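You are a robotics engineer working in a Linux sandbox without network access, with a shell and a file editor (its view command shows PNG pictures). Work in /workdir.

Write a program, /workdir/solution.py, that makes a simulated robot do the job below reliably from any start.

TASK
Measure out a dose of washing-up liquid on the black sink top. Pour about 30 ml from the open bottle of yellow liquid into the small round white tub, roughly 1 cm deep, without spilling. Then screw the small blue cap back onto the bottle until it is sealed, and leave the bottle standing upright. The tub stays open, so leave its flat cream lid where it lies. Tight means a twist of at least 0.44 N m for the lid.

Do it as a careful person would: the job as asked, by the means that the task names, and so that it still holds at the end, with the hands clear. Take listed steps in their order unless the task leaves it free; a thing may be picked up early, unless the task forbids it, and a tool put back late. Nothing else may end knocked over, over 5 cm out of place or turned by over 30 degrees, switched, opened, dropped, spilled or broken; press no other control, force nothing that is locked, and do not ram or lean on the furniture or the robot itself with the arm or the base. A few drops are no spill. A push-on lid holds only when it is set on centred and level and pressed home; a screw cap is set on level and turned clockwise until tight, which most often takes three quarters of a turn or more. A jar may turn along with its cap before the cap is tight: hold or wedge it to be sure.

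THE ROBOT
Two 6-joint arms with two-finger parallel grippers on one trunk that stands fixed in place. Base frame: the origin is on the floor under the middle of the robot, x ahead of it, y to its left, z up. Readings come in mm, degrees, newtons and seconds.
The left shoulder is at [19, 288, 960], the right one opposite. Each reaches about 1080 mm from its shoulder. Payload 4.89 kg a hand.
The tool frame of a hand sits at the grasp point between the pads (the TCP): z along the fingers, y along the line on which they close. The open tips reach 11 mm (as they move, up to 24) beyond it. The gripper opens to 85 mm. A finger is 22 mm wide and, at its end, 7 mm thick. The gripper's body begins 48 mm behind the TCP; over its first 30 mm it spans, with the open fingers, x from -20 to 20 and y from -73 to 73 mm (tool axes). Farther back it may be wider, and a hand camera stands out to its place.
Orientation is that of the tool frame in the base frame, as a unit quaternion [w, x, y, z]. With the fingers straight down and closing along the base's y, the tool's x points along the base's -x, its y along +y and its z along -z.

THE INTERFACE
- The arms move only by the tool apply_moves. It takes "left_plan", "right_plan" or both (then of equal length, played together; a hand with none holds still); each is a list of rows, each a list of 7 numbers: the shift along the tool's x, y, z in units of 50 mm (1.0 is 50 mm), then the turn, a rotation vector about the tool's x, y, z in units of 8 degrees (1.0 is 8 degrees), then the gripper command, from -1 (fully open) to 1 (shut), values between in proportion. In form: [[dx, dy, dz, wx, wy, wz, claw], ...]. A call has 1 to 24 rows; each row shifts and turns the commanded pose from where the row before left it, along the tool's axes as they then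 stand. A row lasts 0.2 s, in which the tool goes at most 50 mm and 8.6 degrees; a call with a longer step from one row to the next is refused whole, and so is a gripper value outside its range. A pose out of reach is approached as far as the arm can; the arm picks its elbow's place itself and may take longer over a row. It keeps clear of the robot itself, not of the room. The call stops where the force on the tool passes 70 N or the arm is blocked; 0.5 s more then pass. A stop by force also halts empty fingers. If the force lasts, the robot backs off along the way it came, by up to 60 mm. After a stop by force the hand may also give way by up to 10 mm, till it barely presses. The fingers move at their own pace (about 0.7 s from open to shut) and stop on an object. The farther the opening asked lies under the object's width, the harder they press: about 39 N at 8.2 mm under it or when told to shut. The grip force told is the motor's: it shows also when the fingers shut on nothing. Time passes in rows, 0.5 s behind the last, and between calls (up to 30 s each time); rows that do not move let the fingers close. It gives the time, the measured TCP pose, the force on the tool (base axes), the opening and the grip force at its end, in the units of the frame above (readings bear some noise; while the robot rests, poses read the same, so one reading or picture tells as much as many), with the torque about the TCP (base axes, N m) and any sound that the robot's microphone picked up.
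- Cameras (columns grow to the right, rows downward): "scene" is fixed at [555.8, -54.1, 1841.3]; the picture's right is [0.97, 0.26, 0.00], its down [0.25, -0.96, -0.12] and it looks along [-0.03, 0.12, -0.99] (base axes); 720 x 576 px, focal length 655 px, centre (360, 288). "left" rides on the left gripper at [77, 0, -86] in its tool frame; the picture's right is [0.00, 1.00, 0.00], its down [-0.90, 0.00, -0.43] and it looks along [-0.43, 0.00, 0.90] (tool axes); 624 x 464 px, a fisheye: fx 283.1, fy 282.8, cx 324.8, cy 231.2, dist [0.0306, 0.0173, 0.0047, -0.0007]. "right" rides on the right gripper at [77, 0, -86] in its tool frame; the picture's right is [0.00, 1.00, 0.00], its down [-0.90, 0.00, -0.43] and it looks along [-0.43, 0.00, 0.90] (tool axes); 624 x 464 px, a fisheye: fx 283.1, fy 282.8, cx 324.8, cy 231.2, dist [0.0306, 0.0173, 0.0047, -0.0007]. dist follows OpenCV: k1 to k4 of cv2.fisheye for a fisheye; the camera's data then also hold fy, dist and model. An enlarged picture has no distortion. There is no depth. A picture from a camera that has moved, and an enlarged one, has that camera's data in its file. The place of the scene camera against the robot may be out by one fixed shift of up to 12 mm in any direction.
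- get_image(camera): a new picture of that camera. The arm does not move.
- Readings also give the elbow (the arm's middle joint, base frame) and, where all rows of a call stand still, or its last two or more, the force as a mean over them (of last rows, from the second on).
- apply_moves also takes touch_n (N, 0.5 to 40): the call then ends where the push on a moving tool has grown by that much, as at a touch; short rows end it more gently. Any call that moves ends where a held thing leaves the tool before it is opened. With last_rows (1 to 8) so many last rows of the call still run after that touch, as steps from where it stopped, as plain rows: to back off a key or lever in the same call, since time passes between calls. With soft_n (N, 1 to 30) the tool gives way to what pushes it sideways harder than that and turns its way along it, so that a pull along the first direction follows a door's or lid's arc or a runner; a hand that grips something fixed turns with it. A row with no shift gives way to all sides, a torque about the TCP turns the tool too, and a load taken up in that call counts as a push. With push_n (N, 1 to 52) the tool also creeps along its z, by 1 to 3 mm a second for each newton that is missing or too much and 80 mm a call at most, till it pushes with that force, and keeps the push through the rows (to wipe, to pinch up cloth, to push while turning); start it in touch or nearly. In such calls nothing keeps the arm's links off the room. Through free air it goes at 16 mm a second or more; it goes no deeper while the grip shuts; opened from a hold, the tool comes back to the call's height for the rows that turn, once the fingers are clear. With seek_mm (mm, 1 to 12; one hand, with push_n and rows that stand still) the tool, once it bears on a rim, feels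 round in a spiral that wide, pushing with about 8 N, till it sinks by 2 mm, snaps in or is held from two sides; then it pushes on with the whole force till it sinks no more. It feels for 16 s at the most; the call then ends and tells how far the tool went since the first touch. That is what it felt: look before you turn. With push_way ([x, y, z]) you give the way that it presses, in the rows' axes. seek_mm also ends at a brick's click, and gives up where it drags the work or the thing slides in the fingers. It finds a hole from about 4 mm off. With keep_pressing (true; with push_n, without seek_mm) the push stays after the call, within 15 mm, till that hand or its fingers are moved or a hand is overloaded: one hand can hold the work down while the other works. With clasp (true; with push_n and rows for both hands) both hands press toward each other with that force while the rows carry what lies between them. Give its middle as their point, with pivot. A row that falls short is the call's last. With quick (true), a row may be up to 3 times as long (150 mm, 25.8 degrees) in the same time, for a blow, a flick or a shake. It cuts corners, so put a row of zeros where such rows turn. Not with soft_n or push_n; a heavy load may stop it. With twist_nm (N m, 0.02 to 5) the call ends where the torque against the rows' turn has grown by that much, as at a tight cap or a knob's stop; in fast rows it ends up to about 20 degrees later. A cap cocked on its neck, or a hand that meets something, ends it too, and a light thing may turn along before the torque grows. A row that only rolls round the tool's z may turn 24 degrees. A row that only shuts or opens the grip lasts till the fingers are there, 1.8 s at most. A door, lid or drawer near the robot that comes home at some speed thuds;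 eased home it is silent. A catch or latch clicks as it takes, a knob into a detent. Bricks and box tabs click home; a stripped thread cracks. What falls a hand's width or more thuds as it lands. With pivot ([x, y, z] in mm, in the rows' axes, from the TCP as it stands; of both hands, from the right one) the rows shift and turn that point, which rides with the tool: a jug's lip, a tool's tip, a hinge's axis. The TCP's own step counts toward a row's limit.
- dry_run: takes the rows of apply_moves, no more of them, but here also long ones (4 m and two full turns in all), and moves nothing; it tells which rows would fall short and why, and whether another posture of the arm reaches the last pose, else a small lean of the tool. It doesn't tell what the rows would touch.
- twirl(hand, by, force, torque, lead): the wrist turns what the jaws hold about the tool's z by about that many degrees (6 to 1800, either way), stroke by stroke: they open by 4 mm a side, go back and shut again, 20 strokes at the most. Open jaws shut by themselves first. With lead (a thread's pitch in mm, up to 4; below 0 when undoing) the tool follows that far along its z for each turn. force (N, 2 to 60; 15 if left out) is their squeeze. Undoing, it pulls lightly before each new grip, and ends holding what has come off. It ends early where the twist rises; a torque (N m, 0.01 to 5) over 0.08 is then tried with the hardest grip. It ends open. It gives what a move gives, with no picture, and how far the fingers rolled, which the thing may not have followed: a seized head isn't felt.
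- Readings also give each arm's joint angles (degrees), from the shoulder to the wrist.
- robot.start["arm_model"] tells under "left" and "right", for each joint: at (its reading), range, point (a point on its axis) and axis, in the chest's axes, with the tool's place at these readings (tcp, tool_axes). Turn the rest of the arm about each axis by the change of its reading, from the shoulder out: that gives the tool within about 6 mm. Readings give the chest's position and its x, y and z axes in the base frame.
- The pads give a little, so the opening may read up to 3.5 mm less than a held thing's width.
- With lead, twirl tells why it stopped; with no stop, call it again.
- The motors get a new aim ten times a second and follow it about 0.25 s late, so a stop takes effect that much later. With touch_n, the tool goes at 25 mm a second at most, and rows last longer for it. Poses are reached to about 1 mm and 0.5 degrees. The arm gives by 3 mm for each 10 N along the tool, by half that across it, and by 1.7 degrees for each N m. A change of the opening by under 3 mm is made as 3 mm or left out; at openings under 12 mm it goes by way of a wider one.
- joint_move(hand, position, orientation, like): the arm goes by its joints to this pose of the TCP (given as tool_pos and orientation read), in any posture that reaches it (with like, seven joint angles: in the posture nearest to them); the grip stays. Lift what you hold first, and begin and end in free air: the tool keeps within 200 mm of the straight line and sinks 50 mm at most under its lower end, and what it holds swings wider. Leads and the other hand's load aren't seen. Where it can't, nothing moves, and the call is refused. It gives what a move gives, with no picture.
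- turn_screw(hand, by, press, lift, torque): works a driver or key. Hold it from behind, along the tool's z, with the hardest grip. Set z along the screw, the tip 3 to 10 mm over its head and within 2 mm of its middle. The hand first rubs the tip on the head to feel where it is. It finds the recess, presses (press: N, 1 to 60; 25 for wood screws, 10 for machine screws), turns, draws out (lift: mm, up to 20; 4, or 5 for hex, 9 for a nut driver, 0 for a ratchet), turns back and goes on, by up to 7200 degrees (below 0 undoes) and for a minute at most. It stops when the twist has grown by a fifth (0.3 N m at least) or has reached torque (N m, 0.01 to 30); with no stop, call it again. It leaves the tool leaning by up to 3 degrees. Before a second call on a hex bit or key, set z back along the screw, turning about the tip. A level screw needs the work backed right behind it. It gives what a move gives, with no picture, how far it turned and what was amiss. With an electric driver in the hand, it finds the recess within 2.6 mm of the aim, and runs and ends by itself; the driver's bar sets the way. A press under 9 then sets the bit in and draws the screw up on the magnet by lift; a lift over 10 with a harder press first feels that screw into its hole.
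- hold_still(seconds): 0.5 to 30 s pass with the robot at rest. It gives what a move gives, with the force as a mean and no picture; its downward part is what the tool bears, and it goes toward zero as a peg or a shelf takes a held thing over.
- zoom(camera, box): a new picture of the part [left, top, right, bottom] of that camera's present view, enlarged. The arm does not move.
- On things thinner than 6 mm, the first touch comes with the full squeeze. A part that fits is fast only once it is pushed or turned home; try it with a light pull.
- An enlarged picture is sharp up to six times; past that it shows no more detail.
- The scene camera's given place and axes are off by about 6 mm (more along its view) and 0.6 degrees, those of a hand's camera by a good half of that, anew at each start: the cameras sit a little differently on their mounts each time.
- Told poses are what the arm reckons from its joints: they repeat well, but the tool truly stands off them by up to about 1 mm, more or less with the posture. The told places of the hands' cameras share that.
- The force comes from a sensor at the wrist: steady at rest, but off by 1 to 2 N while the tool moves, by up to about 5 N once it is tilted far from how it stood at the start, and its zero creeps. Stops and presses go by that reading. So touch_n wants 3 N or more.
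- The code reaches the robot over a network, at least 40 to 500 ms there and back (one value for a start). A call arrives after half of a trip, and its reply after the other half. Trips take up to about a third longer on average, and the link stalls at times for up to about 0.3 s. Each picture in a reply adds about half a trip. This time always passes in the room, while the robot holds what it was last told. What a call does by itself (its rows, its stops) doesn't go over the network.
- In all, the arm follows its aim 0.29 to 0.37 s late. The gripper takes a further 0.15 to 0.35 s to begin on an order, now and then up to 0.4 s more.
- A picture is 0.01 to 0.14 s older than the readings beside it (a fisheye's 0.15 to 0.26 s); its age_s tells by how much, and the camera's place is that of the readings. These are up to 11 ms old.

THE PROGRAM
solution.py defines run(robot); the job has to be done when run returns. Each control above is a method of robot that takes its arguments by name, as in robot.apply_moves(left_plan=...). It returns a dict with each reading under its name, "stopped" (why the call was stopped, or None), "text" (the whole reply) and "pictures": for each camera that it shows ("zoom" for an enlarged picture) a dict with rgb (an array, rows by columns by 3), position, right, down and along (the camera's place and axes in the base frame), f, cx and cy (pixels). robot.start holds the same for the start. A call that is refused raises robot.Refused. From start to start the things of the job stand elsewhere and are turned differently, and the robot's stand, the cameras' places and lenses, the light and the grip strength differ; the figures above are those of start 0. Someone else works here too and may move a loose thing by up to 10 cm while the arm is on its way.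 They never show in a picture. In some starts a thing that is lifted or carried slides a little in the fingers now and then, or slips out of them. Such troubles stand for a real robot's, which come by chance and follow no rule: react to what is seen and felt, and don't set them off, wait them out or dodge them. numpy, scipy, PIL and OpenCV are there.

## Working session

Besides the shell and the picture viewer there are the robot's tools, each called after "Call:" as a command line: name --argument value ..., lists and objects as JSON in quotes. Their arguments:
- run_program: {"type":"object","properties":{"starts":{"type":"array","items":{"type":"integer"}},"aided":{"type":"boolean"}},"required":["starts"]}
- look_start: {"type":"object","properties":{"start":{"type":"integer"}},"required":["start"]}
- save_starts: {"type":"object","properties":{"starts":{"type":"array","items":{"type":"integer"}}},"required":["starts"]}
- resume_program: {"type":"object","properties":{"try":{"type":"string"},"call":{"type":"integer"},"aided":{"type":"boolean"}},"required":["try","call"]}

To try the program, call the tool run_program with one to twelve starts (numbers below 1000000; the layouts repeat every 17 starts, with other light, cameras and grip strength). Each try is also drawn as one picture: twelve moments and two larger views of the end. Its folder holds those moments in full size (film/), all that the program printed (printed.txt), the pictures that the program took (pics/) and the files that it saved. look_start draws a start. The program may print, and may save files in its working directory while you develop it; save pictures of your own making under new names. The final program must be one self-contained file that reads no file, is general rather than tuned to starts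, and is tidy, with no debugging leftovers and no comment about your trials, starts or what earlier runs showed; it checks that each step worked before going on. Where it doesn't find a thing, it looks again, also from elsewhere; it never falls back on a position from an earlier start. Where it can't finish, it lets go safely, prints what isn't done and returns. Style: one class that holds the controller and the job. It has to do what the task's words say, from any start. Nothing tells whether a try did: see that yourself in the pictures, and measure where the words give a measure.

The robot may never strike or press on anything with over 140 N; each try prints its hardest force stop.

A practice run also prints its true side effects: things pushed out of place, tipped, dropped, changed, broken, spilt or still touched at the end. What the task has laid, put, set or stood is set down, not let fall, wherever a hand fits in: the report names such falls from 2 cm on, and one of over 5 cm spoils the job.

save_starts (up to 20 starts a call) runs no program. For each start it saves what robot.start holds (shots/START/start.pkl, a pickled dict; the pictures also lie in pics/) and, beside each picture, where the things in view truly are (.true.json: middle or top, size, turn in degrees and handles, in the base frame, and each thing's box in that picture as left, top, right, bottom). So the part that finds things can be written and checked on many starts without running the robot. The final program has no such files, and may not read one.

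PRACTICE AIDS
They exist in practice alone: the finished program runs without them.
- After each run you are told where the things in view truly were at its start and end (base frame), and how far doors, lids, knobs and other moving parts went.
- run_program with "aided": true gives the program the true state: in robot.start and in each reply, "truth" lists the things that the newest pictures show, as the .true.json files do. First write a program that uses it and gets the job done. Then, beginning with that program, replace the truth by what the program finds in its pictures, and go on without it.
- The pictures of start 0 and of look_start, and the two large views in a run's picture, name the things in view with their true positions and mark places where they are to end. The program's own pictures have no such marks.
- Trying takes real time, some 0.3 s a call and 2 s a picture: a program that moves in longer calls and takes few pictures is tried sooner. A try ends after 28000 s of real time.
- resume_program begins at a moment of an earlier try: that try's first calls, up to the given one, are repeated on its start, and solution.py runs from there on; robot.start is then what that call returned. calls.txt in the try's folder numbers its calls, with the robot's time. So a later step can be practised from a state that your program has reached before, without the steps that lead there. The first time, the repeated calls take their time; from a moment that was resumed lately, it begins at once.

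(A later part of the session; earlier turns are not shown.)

View /workdir/pics/sheet0.png

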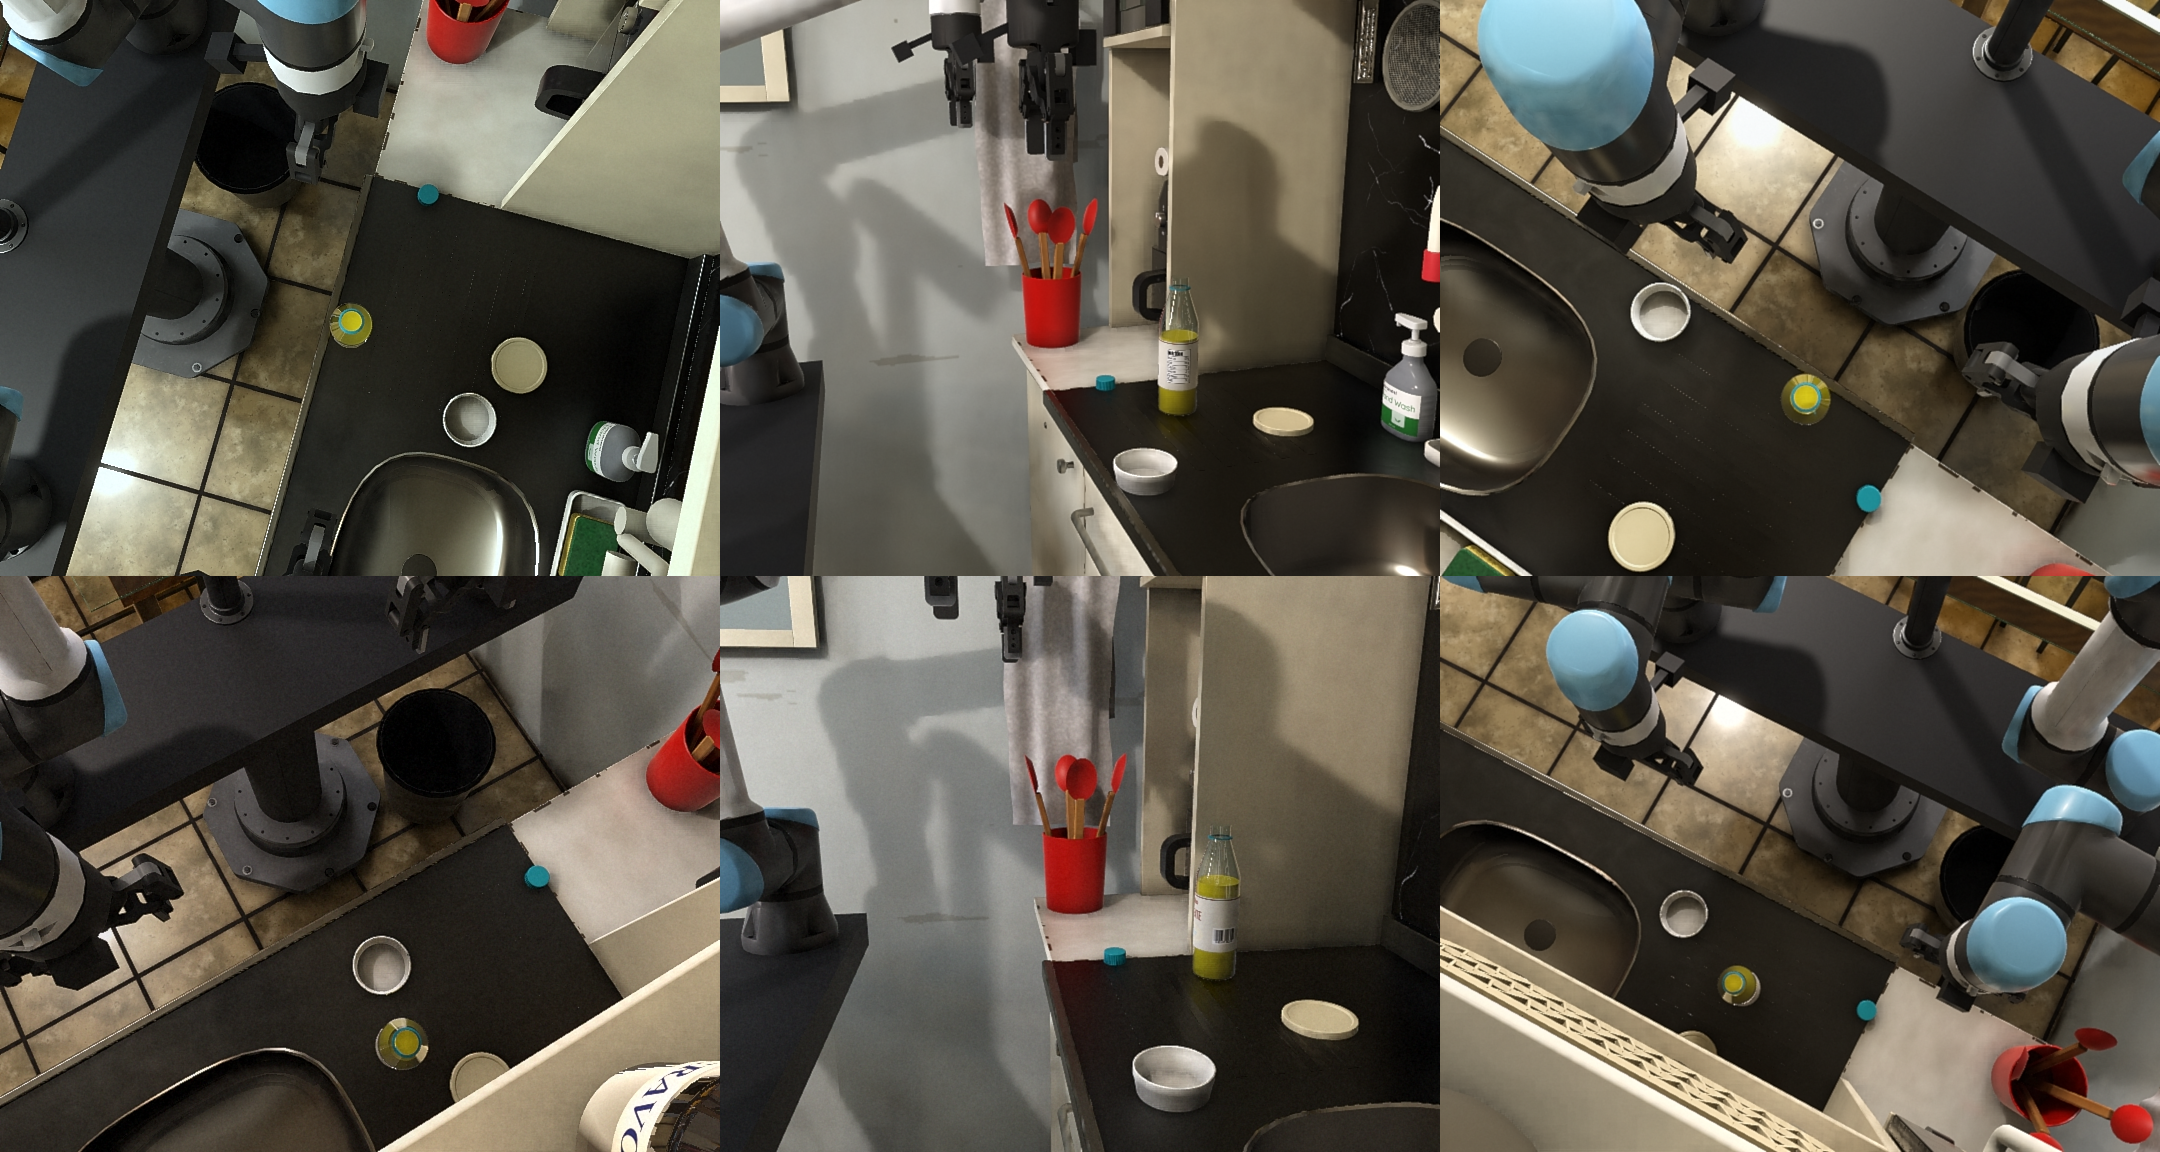

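View /workdir/pics/sheet1.png

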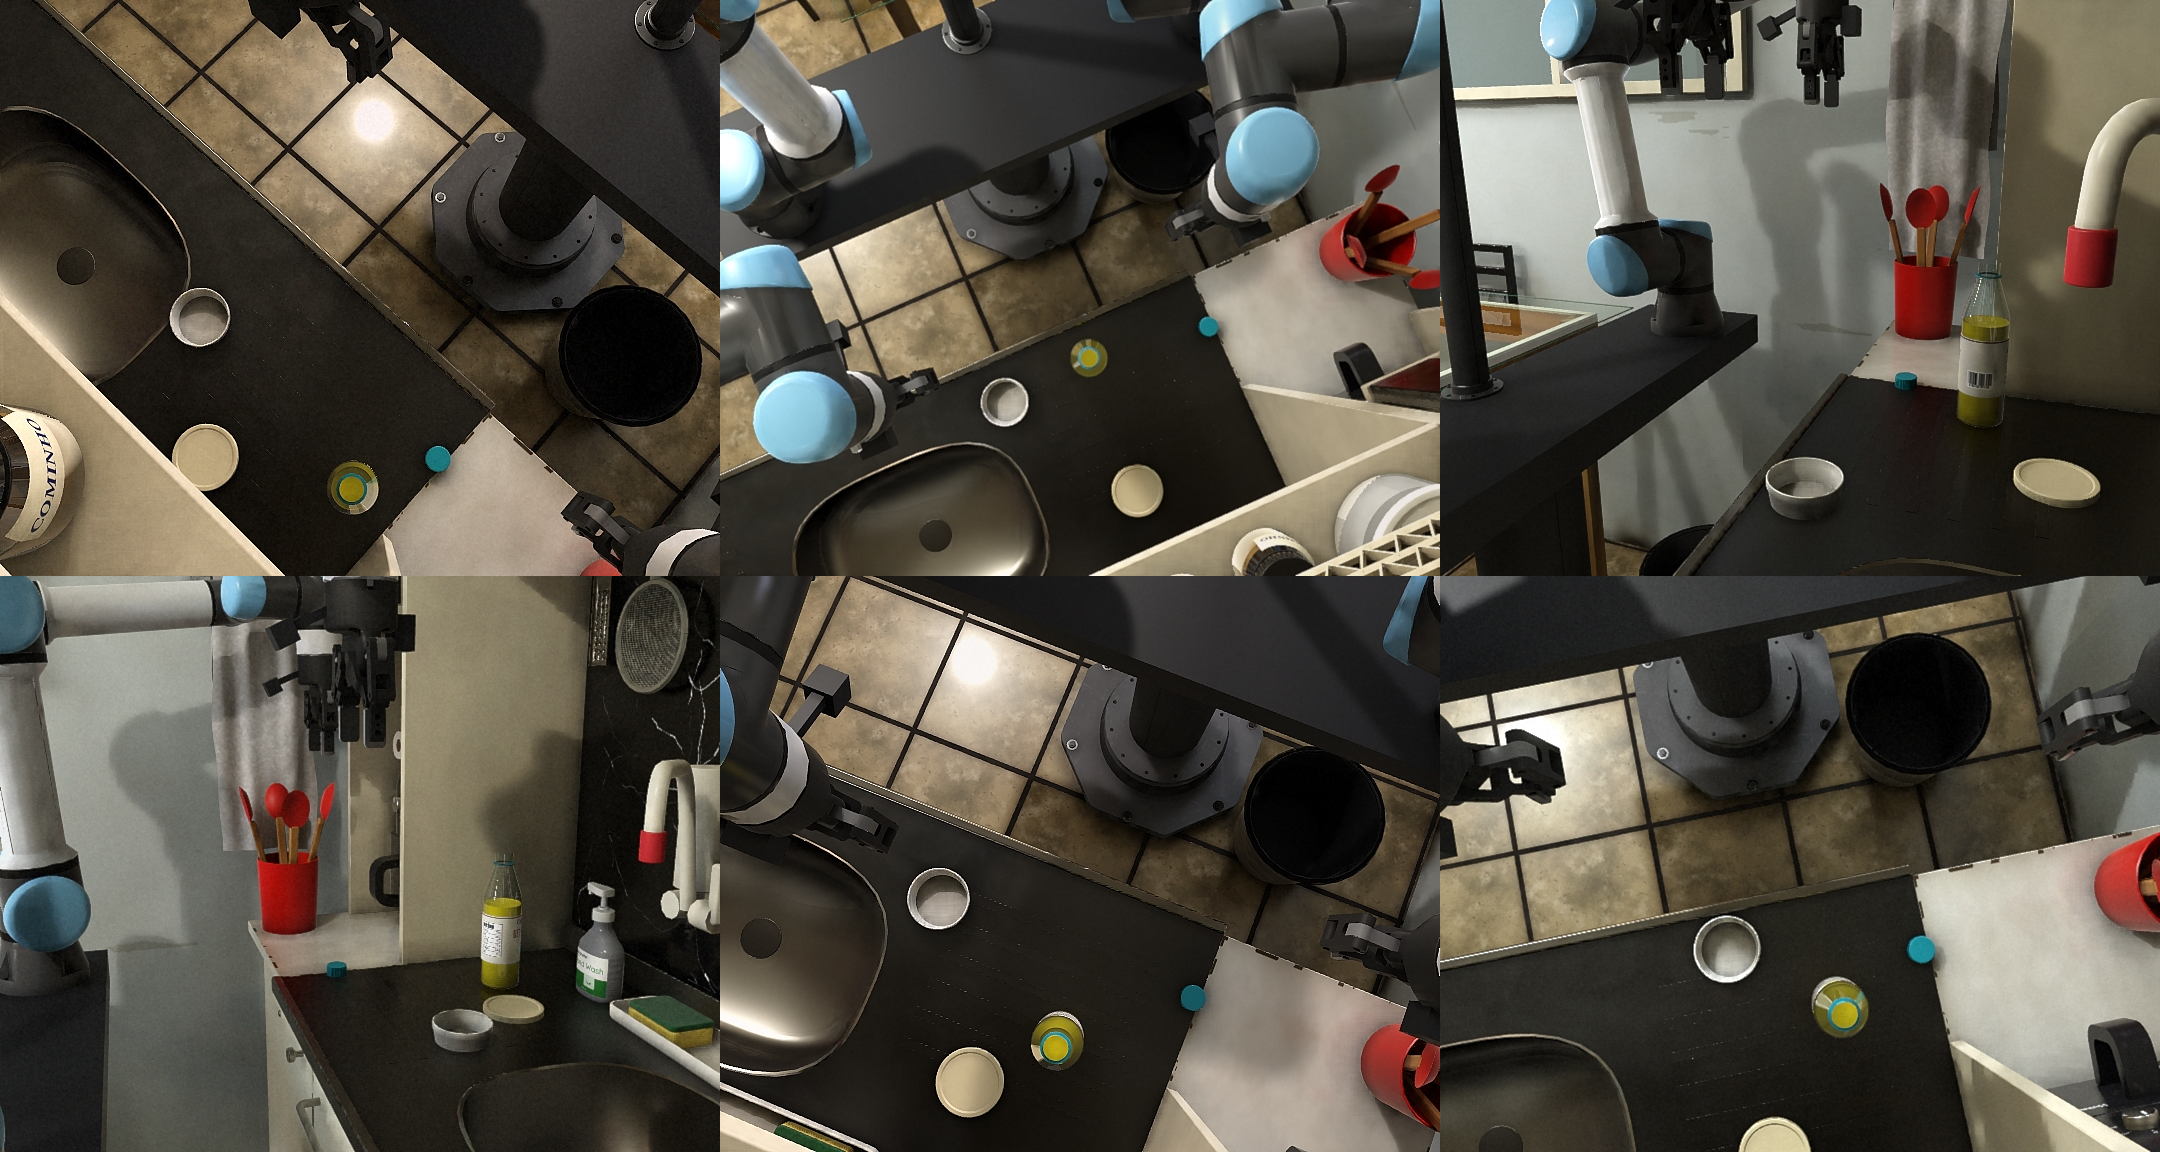

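View /workdir/pics/sheet2.png

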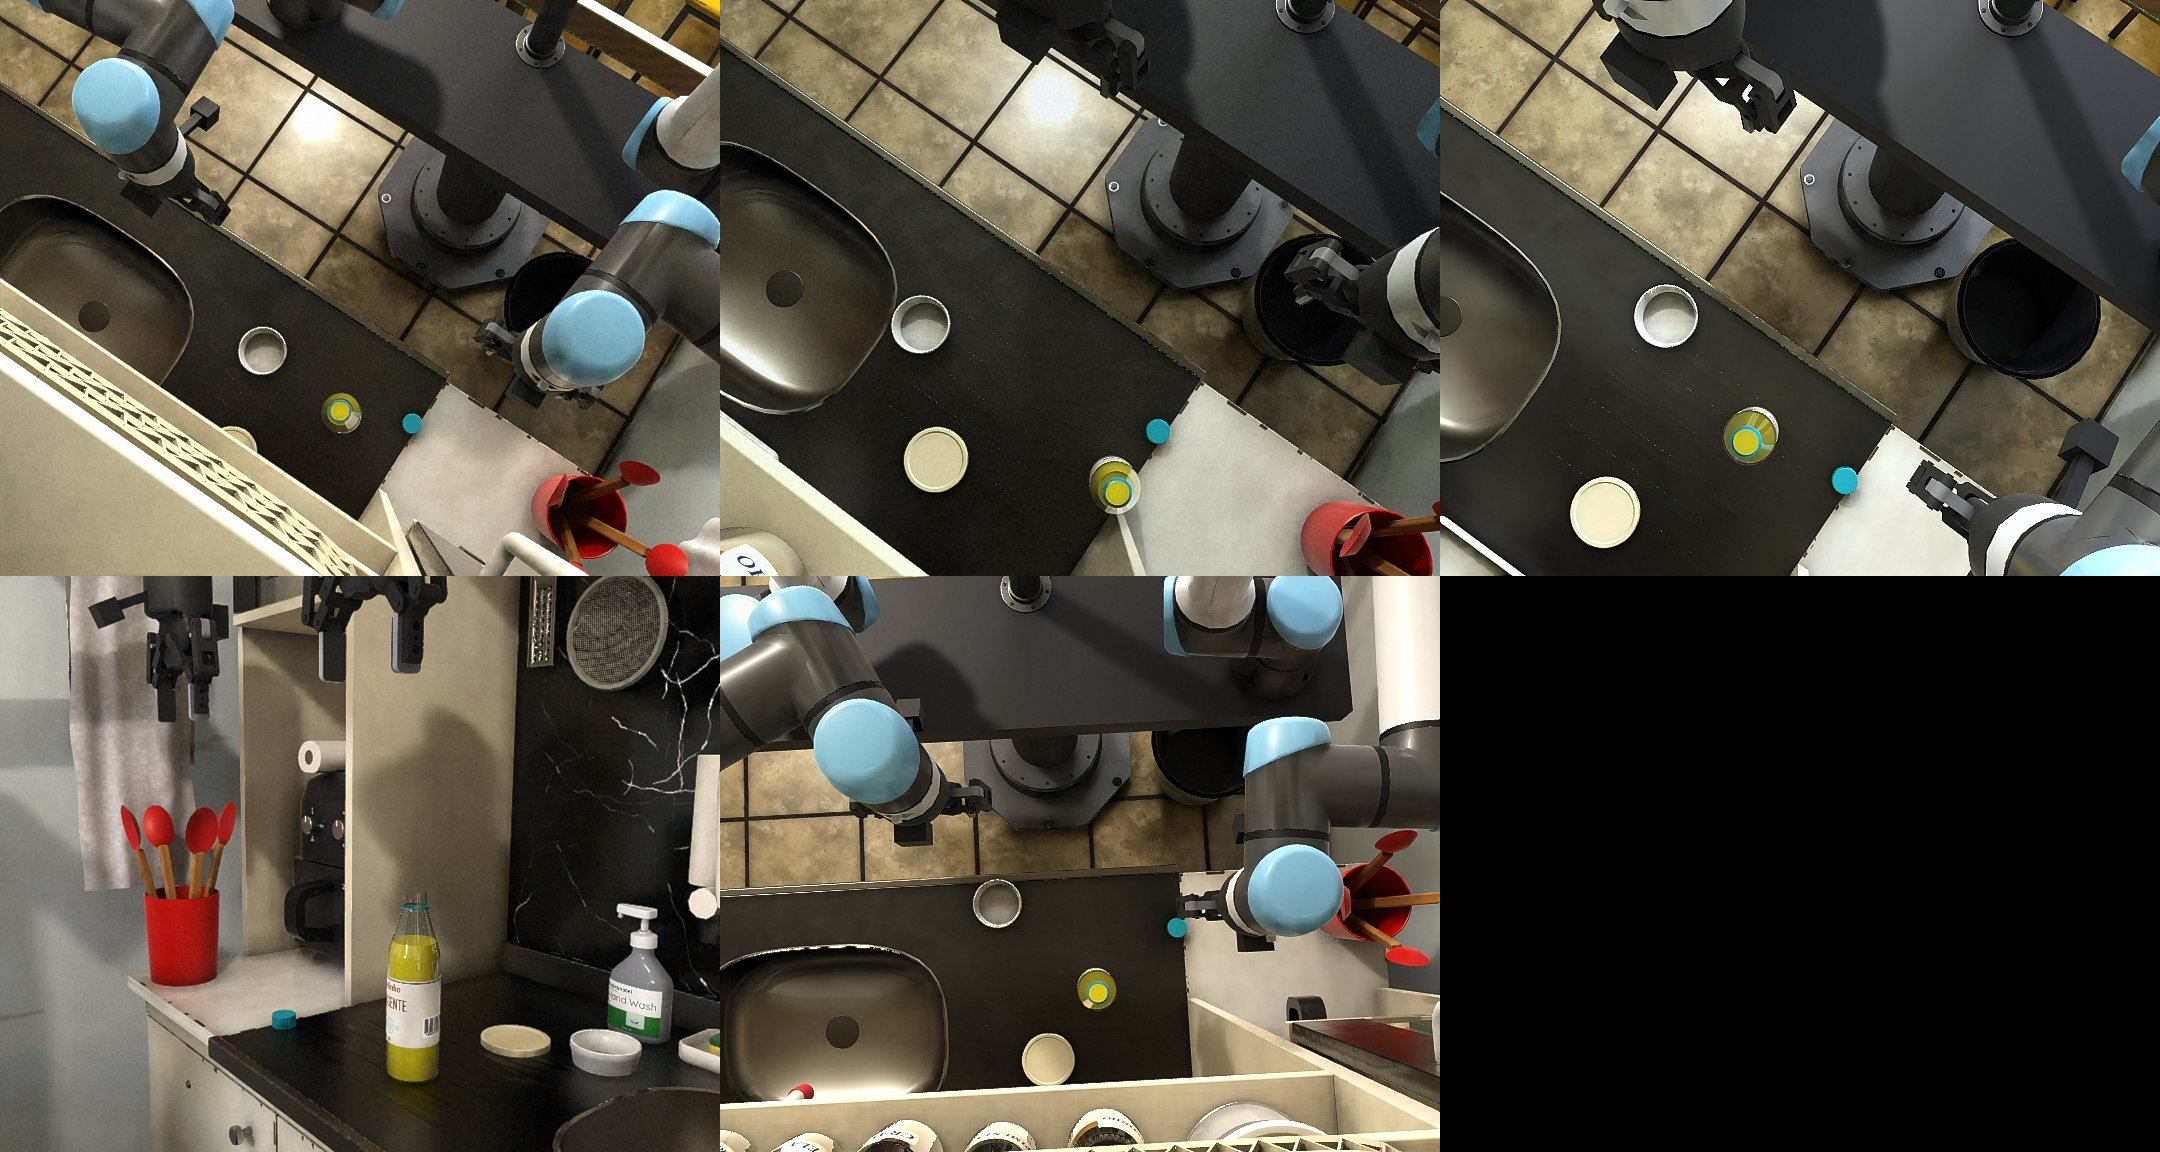

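```bash
cd /workdir; python3 -c "
from PIL import Image
import pickle
W=Image.new('RGB',(624*3,464*2))
for j,(i,c) in enumerate([(3,'left'),(3,'right'),(9,'right'),(13,'left'),(15,'right'),(6,'left')]):
    s=pickle.load(open(f'shots/{i}/start.pkl','rb'))
    W.paste(Image.fromarray(s['pictures'][c]['rgb']),(624*(j%3),464*(j//3)))
W.save('pics/sheetw.png')
for i in range(17):
    s=pickle.load(open(f'shots/{i}/start.pkl','rb'))
    p=s['pictures']['left'];print(i,p['f'],p['fy'],p['cx'],p['cy'],p['dist'],p['along'],p['position']-s['left_tool_pos'],p['rgb'].shape)
"; python3 -c "import cv2,scipy,numpy;print(cv2.__version__,scipy.__version__,numpy.__version__)"; pip list 2>/dev/null
```

```text
0 283.1 282.8 324.8 231.2 [ 0.0306  0.0173  0.0047 -0.0007] [ 0.4305 -0.001  -0.9026] [-76.6  -0.7  85.3] (464, 624, 3)
1 283.1 282.8 324.8 231.2 [ 0.0306  0.0173  0.0047 -0.0007] [ 0.4306 -0.0018 -0.9025] [-76.8   0.5  85.7] (464, 624, 3)
2 283.1 282.8 324.8 231.2 [ 0.0306  0.0173  0.0047 -0.0007] [ 4.312e-01  2.000e-04 -9.022e-01] [-77.   -0.5  85.3] (464, 624, 3)
3 283.1 282.8 324.8 231.2 [ 0.0306  0.0173  0.0047 -0.0007] [ 0.4304 -0.0015 -0.9027] [-76.4  -0.3  85.5] (464, 624, 3)
4 283.1 282.8 324.8 231.2 [ 0.0306  0.0173  0.0047 -0.0007] [ 4.291e-01 -2.000e-04 -9.033e-01] [-76.8  -0.3  85.6] (464, 624, 3)
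5 283.1 282.8 324.8 231.2 [ 0.0306  0.0173  0.0047 -0.0007] [ 4.319e-01 -3.000e-04 -9.019e-01] [-77.4  -0.2  85.4] (464, 624, 3)
6 283.1 282.8 324.8 231.2 [ 0.0306  0.0173  0.0047 -0.0007] [ 4.287e-01 -5.000e-04 -9.034e-01] [-77.1   0.7  85.6] (464, 624, 3)
7 283.1 282.8 324.8 231.2 [ 0.0306  0.0173  0.0047 -0.0007] [ 4.310e-01 -8.000e-04 -9.023e-01] [-77.3   0.   85.4] (464, 624, 3)
8 283.1 282.8 324.8 231.2 [ 0.0306  0.0173  0.0047 -0.0007] [ 0.4321  0.002  -0.9018] [-76.6   0.5  85.6] (464, 624, 3)
9 283.1 282.8 324.8 231.2 [ 0.0306  0.0173  0.0047 -0.0007] [ 0.4318  0.0017 -0.9019] [-76.3   0.2  85.1] (464, 624, 3)
10 283.1 282.8 324.8 231.2 [ 0.0306  0.0173  0.0047 -0.0007] [ 0.4302 -0.0021 -0.9027] [-76.1   0.6  85.4] (464, 624, 3)
11 283.1 282.8 324.8 231.2 [ 0.0306  0.0173  0.0047 -0.0007] [ 4.328e-01 -5.000e-04 -9.015e-01] [-77.6  -0.1  85.3] (464, 624, 3)
12 283.1 282.8 324.8 231.2 [ 0.0306  0.0173  0.0047 -0.0007] [ 0.4298 -0.0023 -0.9029] [-76.9   0.5  85.4] (464, 624, 3)
13 283.1 282.8 324.8 231.2 [ 0.0306  0.0173  0.0047 -0.0007] [ 0.4297 -0.001  -0.9029] [-76.3  -0.7  85.3] (464, 624, 3)
14 283.1 282.8 324.8 231.2 [ 0.0306  0.0173  0.0047 -0.0007] [ 4.297e-01  9.000e-04 -9.030e-01] [-76.5  -0.5  85.5] (464, 624, 3)
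15 283.1 282.8 324.8 231.2 [ 0.0306  0.0173  0.0047 -0.0007] [ 4.292e-01  1.000e-04 -9.032e-01] [-77.1  -0.3  85.7] (464, 624, 3)
16 283.1 282.8 324.8 231.2 [ 0.0306  0.0173  0.0047 -0.0007] [ 0.4295  0.001  -0.9031] [-77.8   0.5  85.1] (464, 624, 3)
4.12.0 1.16.1 2.3.5
```

View /workdir/pics/sheetw.png

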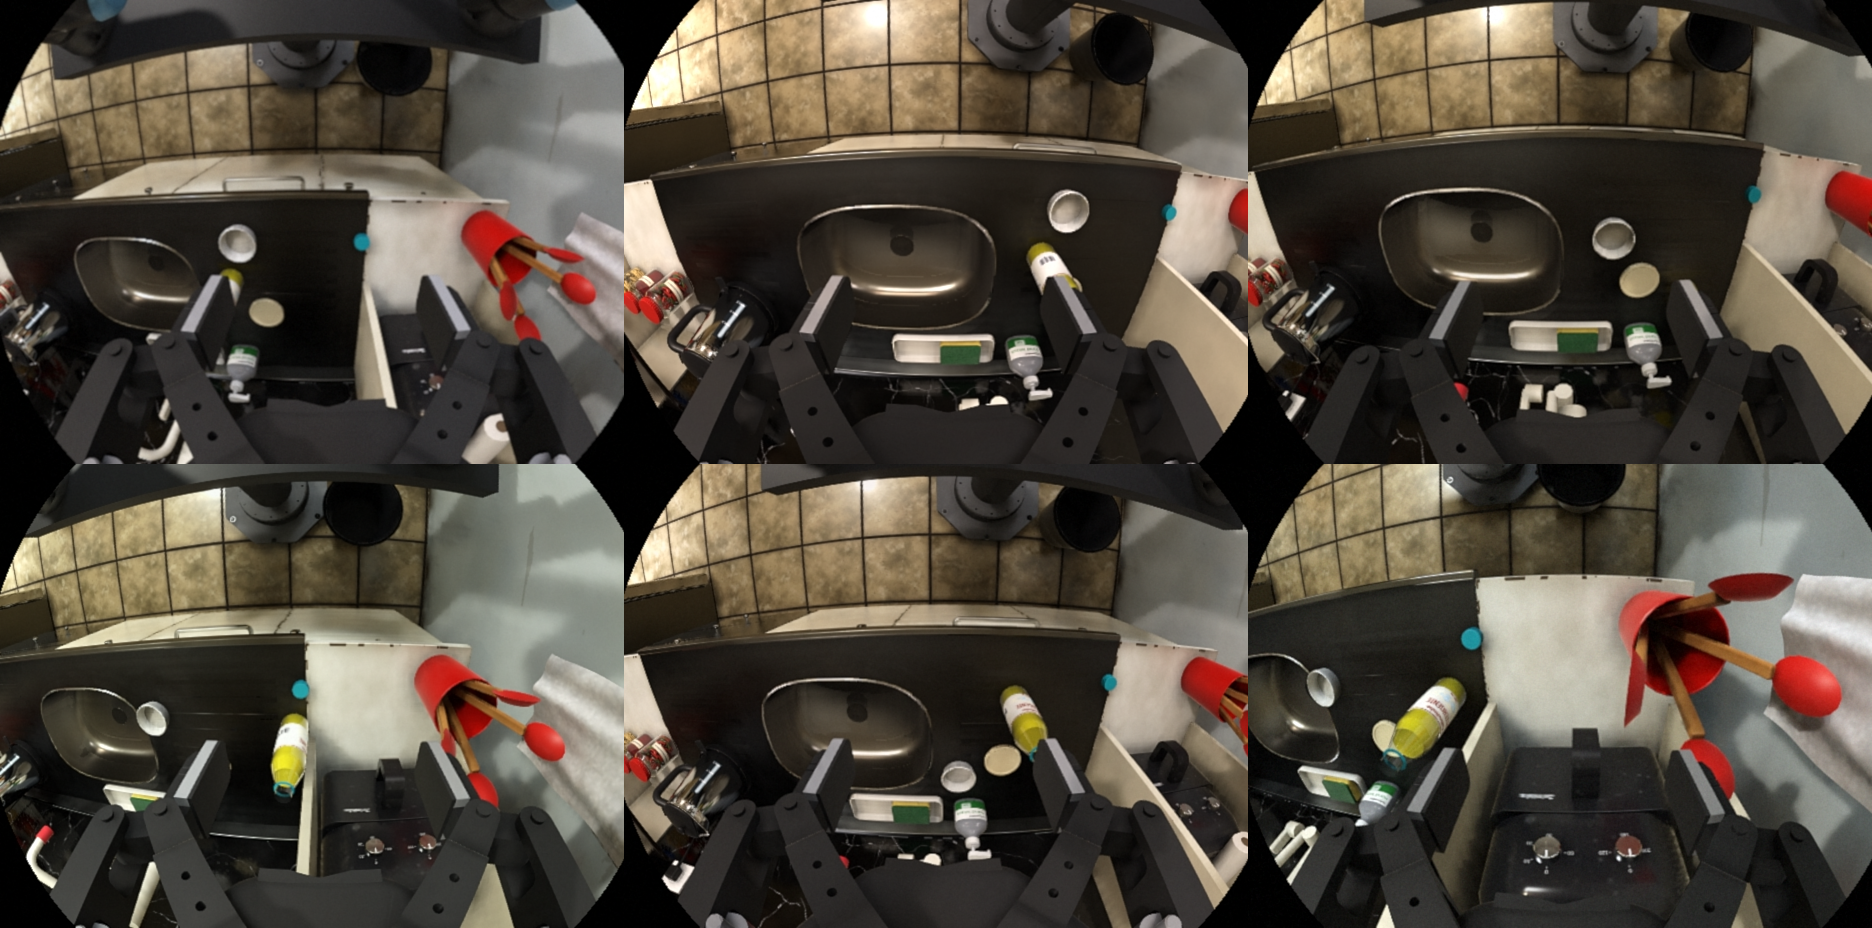

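```bash
mkdir -p /workdir/dev; cd /workdir/dev; cat > kin.py <<'E'
import numpy as np, pickle
from scipy.spatial.transform import Rotation as Rot
from scipy.optimize import least_squares
class Arm:
    def __init__(s,start,hand):
        m=start['arm_model'][hand]; s.at=np.array(m['at']); s.rng=np.array(m['range'])
        C=np.array(start['chest position']); A=np.array(start['chest axes']).T
        s.pt=np.array(m['point'])@A.T+C; s.ax=np.array(m['axis'])@A.T
        s.tcp=A@np.array(m['tcp'])+C; s.R=A@np.array(m['tool_axes']).T
    def fk(s,q,full=False):
        R=np.eye(3);t=np.zeros(3);P=[];AX=[]
        for i in range(7):
            P.append(R@s.pt[i]+t);AX.append(R@s.ax[i])
            if i==2: continue
            r=Rot.from_rotvec(s.ax[i]/np.linalg.norm(s.ax[i])*np.radians(q[i]-s.at[i])).as_matrix()
            t=t+R@(s.pt[i]-r@s.pt[i]);R=R@r
        if full: return R@s.tcp+t,R@s.R,np.array(P),np.array(AX)
        return R@s.tcp+t,R@s.R
    def ik(s,p,R,q0):
        q=np.array(q0,float)
        for it in range(100):
            a,b,P,AX=s.fk(q,True)
            e=np.r_[p-a,200*Rot.from_matrix(R@b.T).as_rotvec()]
            if np.linalg.norm(e)<0.05: break
            J=np.vstack([np.cross(AX,a-P).T,200*AX.T])
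            dq=np.degrees(J.T@np.linalg.solve(J@J.T+25*np.eye(6),e))
            q+=dq*min(1,15/np.abs(dq).max())
        return q,np.linalg.norm(e)
def side(head,pitch=0,roll=0):
    h,p=np.radians([head,pitch])
    z=np.array([np.cos(h)*np.cos(p),np.sin(h)*np.cos(p),-np.sin(p)])
    y=np.array([np.sin(h),-np.cos(h),0]); x=np.cross(y,z)
    return np.c_[x,y,z]@Rot.from_euler('z',roll,degrees=True).as_matrix()
def down(yaw=0,lean=0):
    return Rot.from_euler('z',yaw,degrees=True).as_matrix()@Rot.from_euler('y',-lean,degrees=True).as_matrix()@np.diag([-1.,1,-1])
if __name__=='__main__':
    np.set_printoptions(precision=0,suppress=True,linewidth=200)
    st=pickle.load(open('../shots/0/start.pkl','rb')); a=Arm(st,'right')
    rng=np.random.default_rng(0)
    for p,h in [((600,0,930),30),((600,0,930),0),((600,0,930),70)]:
        print(p,h,side(h).T.tolist());S=[]
        for k in range(150):
            q0=rng.uniform(a.rng[:,0],a.rng[:,1]); q,e=a.ik(np.array(p),side(h),q0)
            q=(q-a.rng[:,0])%360+a.rng[:,0]; q[2]=0
            if e<1 and np.all(q<=a.rng[:,1]) and not any(np.abs(q-x).max()<1 for x in S):
                S.append(q);print('  ',q,a.fk(q,True)[2][3:].tolist() and a.fk(q,True)[2][3:].round().astype(int).tolist())
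E
python3 kin.py
```

```text
(600, 0, 930) 30 [[0.0, 0.0, 1.0], [0.49999999999999994, -0.8660254037844387, 0.0], [0.8660254037844387, 0.49999999999999994, 0.0]]
   [ 25.  26.   0. 117.  53. -85.  -0.] [[227, -336, 1342], [443, -236, 1030], [390, -121, 1030], [477, -71, 930]]
(600, 0, 930) 0 [[0.0, 0.0, 1.0], [0.0, -1.0, 0.0], [1.0, 0.0, 0.0]]
   [  40.   33.    0.  104.   47. -130.   -0.] [[233, -268, 1317], [439, -98, 1030], [358, 0, 1030], [458, 0, 930]]
(600, 0, 930) 70 [[0.0, 0.0, 0.9999999999999999], [0.9396926207859083, -0.3420201433256688, 0.0], [0.3420201433256688, 0.9396926207859083, 0.0]]
   [  7.  31.   0. 108.  49. -27.  -0.] [[276, -386, 1324], [533, -353, 1030], [517, -227, 1030], [551, -134, 930]]
```

```bash
cd /workdir/dev; cat > base.py <<'E'
import numpy as np, cv2, pickle, time
from scipy.spatial.transform import Rotation as Rot
np.set_printoptions(precision=1,suppress=True,linewidth=200)
def side(head,pitch=0,roll=0):
    h,p=np.radians([head,pitch])
    z=np.array([np.cos(h)*np.cos(p),np.sin(h)*np.cos(p),-np.sin(p)])
    y=np.array([np.sin(h),-np.cos(h),0]); x=np.cross(y,z)
    return np.c_[x,y,z]@Rot.from_euler('z',roll,degrees=True).as_matrix()
def down(yaw=0,lean=0):
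    return Rot.from_euler('z',yaw,degrees=True).as_matrix()@Rot.from_euler('y',-lean,degrees=True).as_matrix()@np.diag([-1.,1,-1])
def project(c,P):
    d=np.atleast_2d(P)-c['position']; x,y,z=d@c['right'],d@c['down'],d@c['along']
    if c.get('model')=='fisheye':
        r=np.hypot(x,y)+1e-9; t=np.arctan2(r,z); k=c['dist']; td=t*(1+k[0]*t**2+k[1]*t**4+k[2]*t**6+k[3]*t**8)
        return np.c_[c['cx']+c['f']*td*x/r,c['cy']+c['fy']*td*y/r]
    return np.c_[c['cx']+c['f']*x/z,c['cy']+c.get('fy',c['f'])*y/z]
class B:
    def __init__(s,robot):
        s.r=robot; s.last=robot.start; s.claw={h:(1. if robot.start[h+'_grip_force']>5 else 1-2*min(85,robot.start[h+'_grip_width'])/85) for h in('left','right')}; s.n=0; s.truth={}; s.note(robot.start)
    def note(s,o):
        if 'left_tool_pos' in o: s.last=o
        for t in o.get('truth',[]) or []: s.truth[t['name']]=t
        return o
    def pose(s,h):
        w,x,y,z=s.last[h+'_orientation']; return np.array(s.last[h+'_tool_pos']),Rot.from_quat([x,y,z,w]).as_matrix()
    def rows(s,h,p,R,step=40,turn=7,n=None):
        p0,R0=s.pose(h); R=R0 if R is None else R; p=p0 if p is None else np.array(p,float)
        w=Rot.from_matrix(R0.T@R).as_rotvec()
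        n=n or max(1,int(np.ceil(max(np.linalg.norm(p-p0)/step,np.degrees(np.linalg.norm(w))/turn))))
        out=[]
        for i in range(n):
            Ri=R0@Rot.from_rotvec(w*i/n).as_matrix()
            out.append([*(Ri.T@(p-p0)/n/50),*(np.degrees(w)/n/8),s.claw[h]])
        return np.array(out).tolist()
    def move(s,h,p=None,R=None,step=40,turn=7,**kw):
        rows=s.rows(h,p,R,step,turn)
        for i in range(0,len(rows),24):
            o=s.note(s.r.apply_moves(**{h+'_plan':rows[i:i+24]},**kw))
            if o['stopped']: print('STOP',o['stopped']); break
        print('t',o['t'],h,'->',s.pose(h)[0],'want',None if p is None else np.array(p),'F',o[h+'_force'],'q',o[h+'_joint angles'],'pics',list(o['pictures']))
        return o
    def grip(s,h,c):
        s.claw[h]=c; o=s.note(s.r.apply_moves(**{h+'_plan':[[0]*6+[c]]*2})); print('t',o['t'],h,'grip',o[h+'_grip_width'],o[h+'_grip_force'],o[h+'_force'],o['stopped']); return o
    def jm(s,h,p,R,like):
        x,y,z,w=Rot.from_matrix(R).as_quat()
        o=s.note(s.r.joint_move(hand=h,position=list(map(float,p)),orientation=[w,x,y,z],like=like)); print(o['text']); return o
    def save(s,name,pic):
        pickle.dump((pic,{k:v for k,v in s.last.items() if k!='pictures'}),open(name+'.pkl','wb')); cv2.imwrite(name+'.png',pic['rgb'][...,::-1])
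    def pic(s,cam,name):
        o=s.note(s.r.get_image(camera=cam)); p=o['pictures'][cam]; s.save(name,p); s.cur=p; return p
    def zoom(s,cam,P,rad,name,c=None):
        c=c or s.cur; P=np.array(P,float); u=project(c,P)[0]; r=rad*c['f']/np.linalg.norm(P-c['position'])
        H,W=c['rgb'].shape[:2]
        box=[int(max(0,u[0]-r)),int(max(0,u[1]-r)),int(min(W,u[0]+r)),int(min(H,u[1]+r))]
        o=s.note(s.r.zoom(camera=cam,box=box)); p=o['pictures']['zoom']; s.save(name,p)
        print(name,box,{k:(v if k!='rgb' else v.shape) for k,v in p.items()},[k for k in o]); return p
E
cat > e1.py <<'E'
def run(robot):
    b=B(robot); T=b.truth
    bot=np.array(T['detergent bottle']['centre']); tub=np.array(T['food tub']['centre']); cap=np.array(T['lid']['centre'])
    b.move('left',[400,250,1250],down(0,40)); b.pic('left','room1')
    b.move('left',[400,250,1250],down(-30,75)); b.pic('left','room2')
    b.move('left',[430,250,1250],down(0,0))
    b.move('right',[400,-250,1200],down())
    b.jm('right',[480,-200,1080],side(30),[10,10,0,115,55,-70,0]); b.pic('right','r1'); b.pic('scene','s1')
    d=side(30)[:,2]
    p=bot-d*200; p[2]=1000; b.move('right',p,side(30)); b.pic('right','r2'); b.zoom('right',bot,130,'r2z')
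    p=bot-d*100; p[2]=945; b.move('right',p,side(30)); b.pic('right','r3'); b.zoom('right',bot+[0,0,85],40,'r3z')
    b.move('left',cap+[0,-20,150],down(0)); b.pic('left','l1'); b.zoom('left',cap,30,'l1z')
    p=bot+[0,0,170]; b.move('left',[cap[0],cap[1]-20,1120],down(0)); b.move('left',p,down(-45)); b.pic('left','l2'); b.zoom('left',bot+[0,0,100],40,'l2z')
    b.pic('scene','s2')
    print(b.last['text'])
E
cat base.py e1.py > ../solution.py
```

```text
(no output)
```

Call:
run_program --starts '[4]' --aided true

```text
start 4: the program ran to its end; ended at 30 s after 23 calls; force stops 1, the hardest at 81 N; side effects: none; picture: runs/002_start4/film.png
truly, at the start (base frame, mm): detergent bottle middle [696.0, 108.0, 934.0], turned -120.0 degrees; food tub middle [561.0, -165.0, 844.0], turned 164.0 degrees; silicone spoon middle [550.0, 398.0, 965.0], turned -90.0 degrees; air fryer timer dial middle [748.0, 297.0, 1066.0], turned to 0.0 degrees (shut 0.0, open 270.0); silicone spoon middle [503.0, 445.0, 966.0], turned 180.0 degrees; silicone spoon middle [597.0, 445.0, 965.0], turned 0.0 degrees; air fryer temperature dial middle [748.0, 387.0, 1066.0], turned to 0.0 degrees (shut 0.0, open 270.0); white cloth middle [545.0, 599.0, 1264.0], its own corners [[448.0, 604.0, 955.0], [642.0, 595.0, 947.0], [653.0, 616.0, 1160.0], [446.0, 606.0, 1156.0]], 3% lying open; silicone spoon middle [550.0, 491.0, 961.0], turned 89.0 degrees; lid middle [570.0, 170.0, 838.0], turned -90.0 degrees
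truly, at the end (base frame, mm): detergent bottle middle [696.0, 108.0, 934.0], turned -120.0 degrees; food tub middle [561.0, -165.0, 844.0], turned 164.0 degrees; lid middle [570.0, 170.0, 838.0], turned -90.0 degrees; air fryer timer dial middle [748.0, 297.0, 1066.0], turned to 0.0 degrees (shut 0.0, open 270.0); lid middle [770.0, -50.0, 835.0], turned -90.0 degrees; air fryer temperature dial middle [748.0, 387.0, 1066.0], turned to 0.0 degrees (shut 0.0, open 270.0); silicone spoon middle [550.0, 398.0, 965.0], turned -90.0 degrees; air fryer basket middle [804.0, 342.0, 922.0], slid to 0.0 (shut 0.0, open 145.0); squashed roll of baking paper middle [830.0, 390.0, 1176.0], turned -90.0 degrees; silicone spoon middle [597.0, 445.0, 965.0], turned 0.0 degrees; soap dispenser pump middle [920.0, -131.0, 988.0], slid to -0.0 (shut 0.0, open 13.0); silicone spoon middle [503.0, 445.0, 966.0], turned 180.0 degrees; soap dispenser middle [920.0, -141.0, 898.0], turned -90.0 degrees; utensil pot middle [550.0, 445.0, 898.0], turned -90.0 degrees; silicone spoon middle [550.0, 491.0, 961.0], turned 89.0 degrees; flat grater middle [983.0, 115.0, 1394.0], turned -90.0 degrees
truly, parts that move: air fryer timer dial turns from 0 (shut) to 270 (open) degrees: 0 at the start, 0 to 0 on the way, 0 at the end; air fryer temperature dial turns from 0 (shut) to 270 (open) degrees: 0 at the start, 0 to 0 on the way, 0 at the end; kitchen tap lever turns from 0 (shut) to 90 (open) degrees: 0 at the start, 0 to 0 on the way, 0 at the end; soap dispenser pump slides from 0 (shut) to 13 (open) mm: -0 at the start, -0 to -0 on the way, -0 at the end; air fryer basket slides from 0 (shut) to 145 (open) mm: 0 at the start, 0 to 0 on the way, 0 at the end
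15.1, 1021.7]), 'right': array([ 0.5, -0.9,  0. ]), 'down': array([-0.4, -0.2, -0.9]), 'along': array([ 0.8,  0.4, -0.4]), 'f': 1161.0, 'cx': 320.9, 'cy': 887.3, 'age_s': 0.172, 'rgb': (624, 624, 3)} ['stopped', 'text', '4.10 times; it has an f, cx and cy of its own', 'truth', 'pictures']
t 23.4 left -> [569.7 149.5 987.6] want [570. 150. 988.] F [0.0, -0.4, 0.6] q [14.7, 13.3, 0.0, 98.1, 111.0, 90.3, 14.3] pics []
l1z [313, 161, 381, 230] {'position': array([ 493.3,  149.4, 1073.1]), 'right': array([0., 1., 0.]), 'down': array([ 0.9, -0. ,  0.4]), 'along': array([ 0.4,  0. , -0.9]), 'f': 2327.8, 'cx': 123.1, 'cy': 615.0, 'age_s': 0.216, 'rgb': (624, 624, 3)} ['stopped', 'text', '8.22 times; it has an f, cx and cy of its own', 'truth', 'pictures']
t 26.1 left -> [ 569.5  150.5 1120.1] want [ 570.  150. 1120.] F [0.0, 0.2, -0.1] q [14.3, 9.2, 0.0, 83.4, 92.8, 89.8, 14.5] pics []
STOP stopped in row 7 (left hand): the force on the tool passed its limit at 81 N (the readings are from after the stop); the commanded pose is now the measured one
t 28.7 left -> [ 642.5  126.5 1109.5] want [ 696.  108. 1104.] F [-4.9, 2.0, 2.2] q [15.0, 19.2, 0.0, 72.6, 93.5, 90.3, -11.6] pics []
l2z [281, 244, 389, 352] {'position': array([ 571.8,  162.3, 1194. ]), 'right': array([0.5, 0.9, 0. ]), 'down': array([ 0.8, -0.4,  0.4]), 'along': array([ 0.4, -0.2, -0.9]), 'f': 1505.1, 'cx': 252.3, 'cy': -68.1, 'age_s': 0.245, 'rgb': (624, 624, 3)} ['stopped', 'text', '5.32 times; it has an f, cx and cy of its own', 'truth', 'pictures']
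t: 28.7
left_tool_pos: [642.5, 126.5, 1109.5]
left_orientation: [0.015, 0.23, 0.973, 0.002]
left_force: [-4.9, 2.0, 2.2]
left_torque: [0.04, -0.27, 0.37]
left_grip_width: 85.2
left_grip_force: 0.1
left_joint angles: [15.0, 19.2, 0.0, 72.6, 93.5, 90.3, -11.6]
left_elbow: [193.0, 377.1, 1361.0]
right_tool_pos: [609.4, 57.6, 945.3]
right_orientation: [-0.181, 0.683, 0.183, 0.683]
right_force: [-0.4, 1.4, -0.6]
right_torque: [-0.07, -0.05, -0.21]
right_grip_width: 85.2
right_grip_force: 0.2
right_joint angles: [30.7, 29.1, 0.0, 107.8, 46.8, -90.9, -0.2]
right_elbow: [233.9, -309.1, 1331.0]
left joints allow a turn about the tool's z of: [160.0, -180.0]
chest position: [-0.0, 0.2, 960.1]
chest axes: [[1.0, 0.0, 0.0002], [0.0, 1.0, -0.0001], [-0.0002, 0.0001, 1.0]]
stops so far: 1, the hardest at 81 N
stopped in row 7 (left hand): the force on the tool passed its limit at 81 N (the readings are from after the stop); the commanded pose is now the measured one
```

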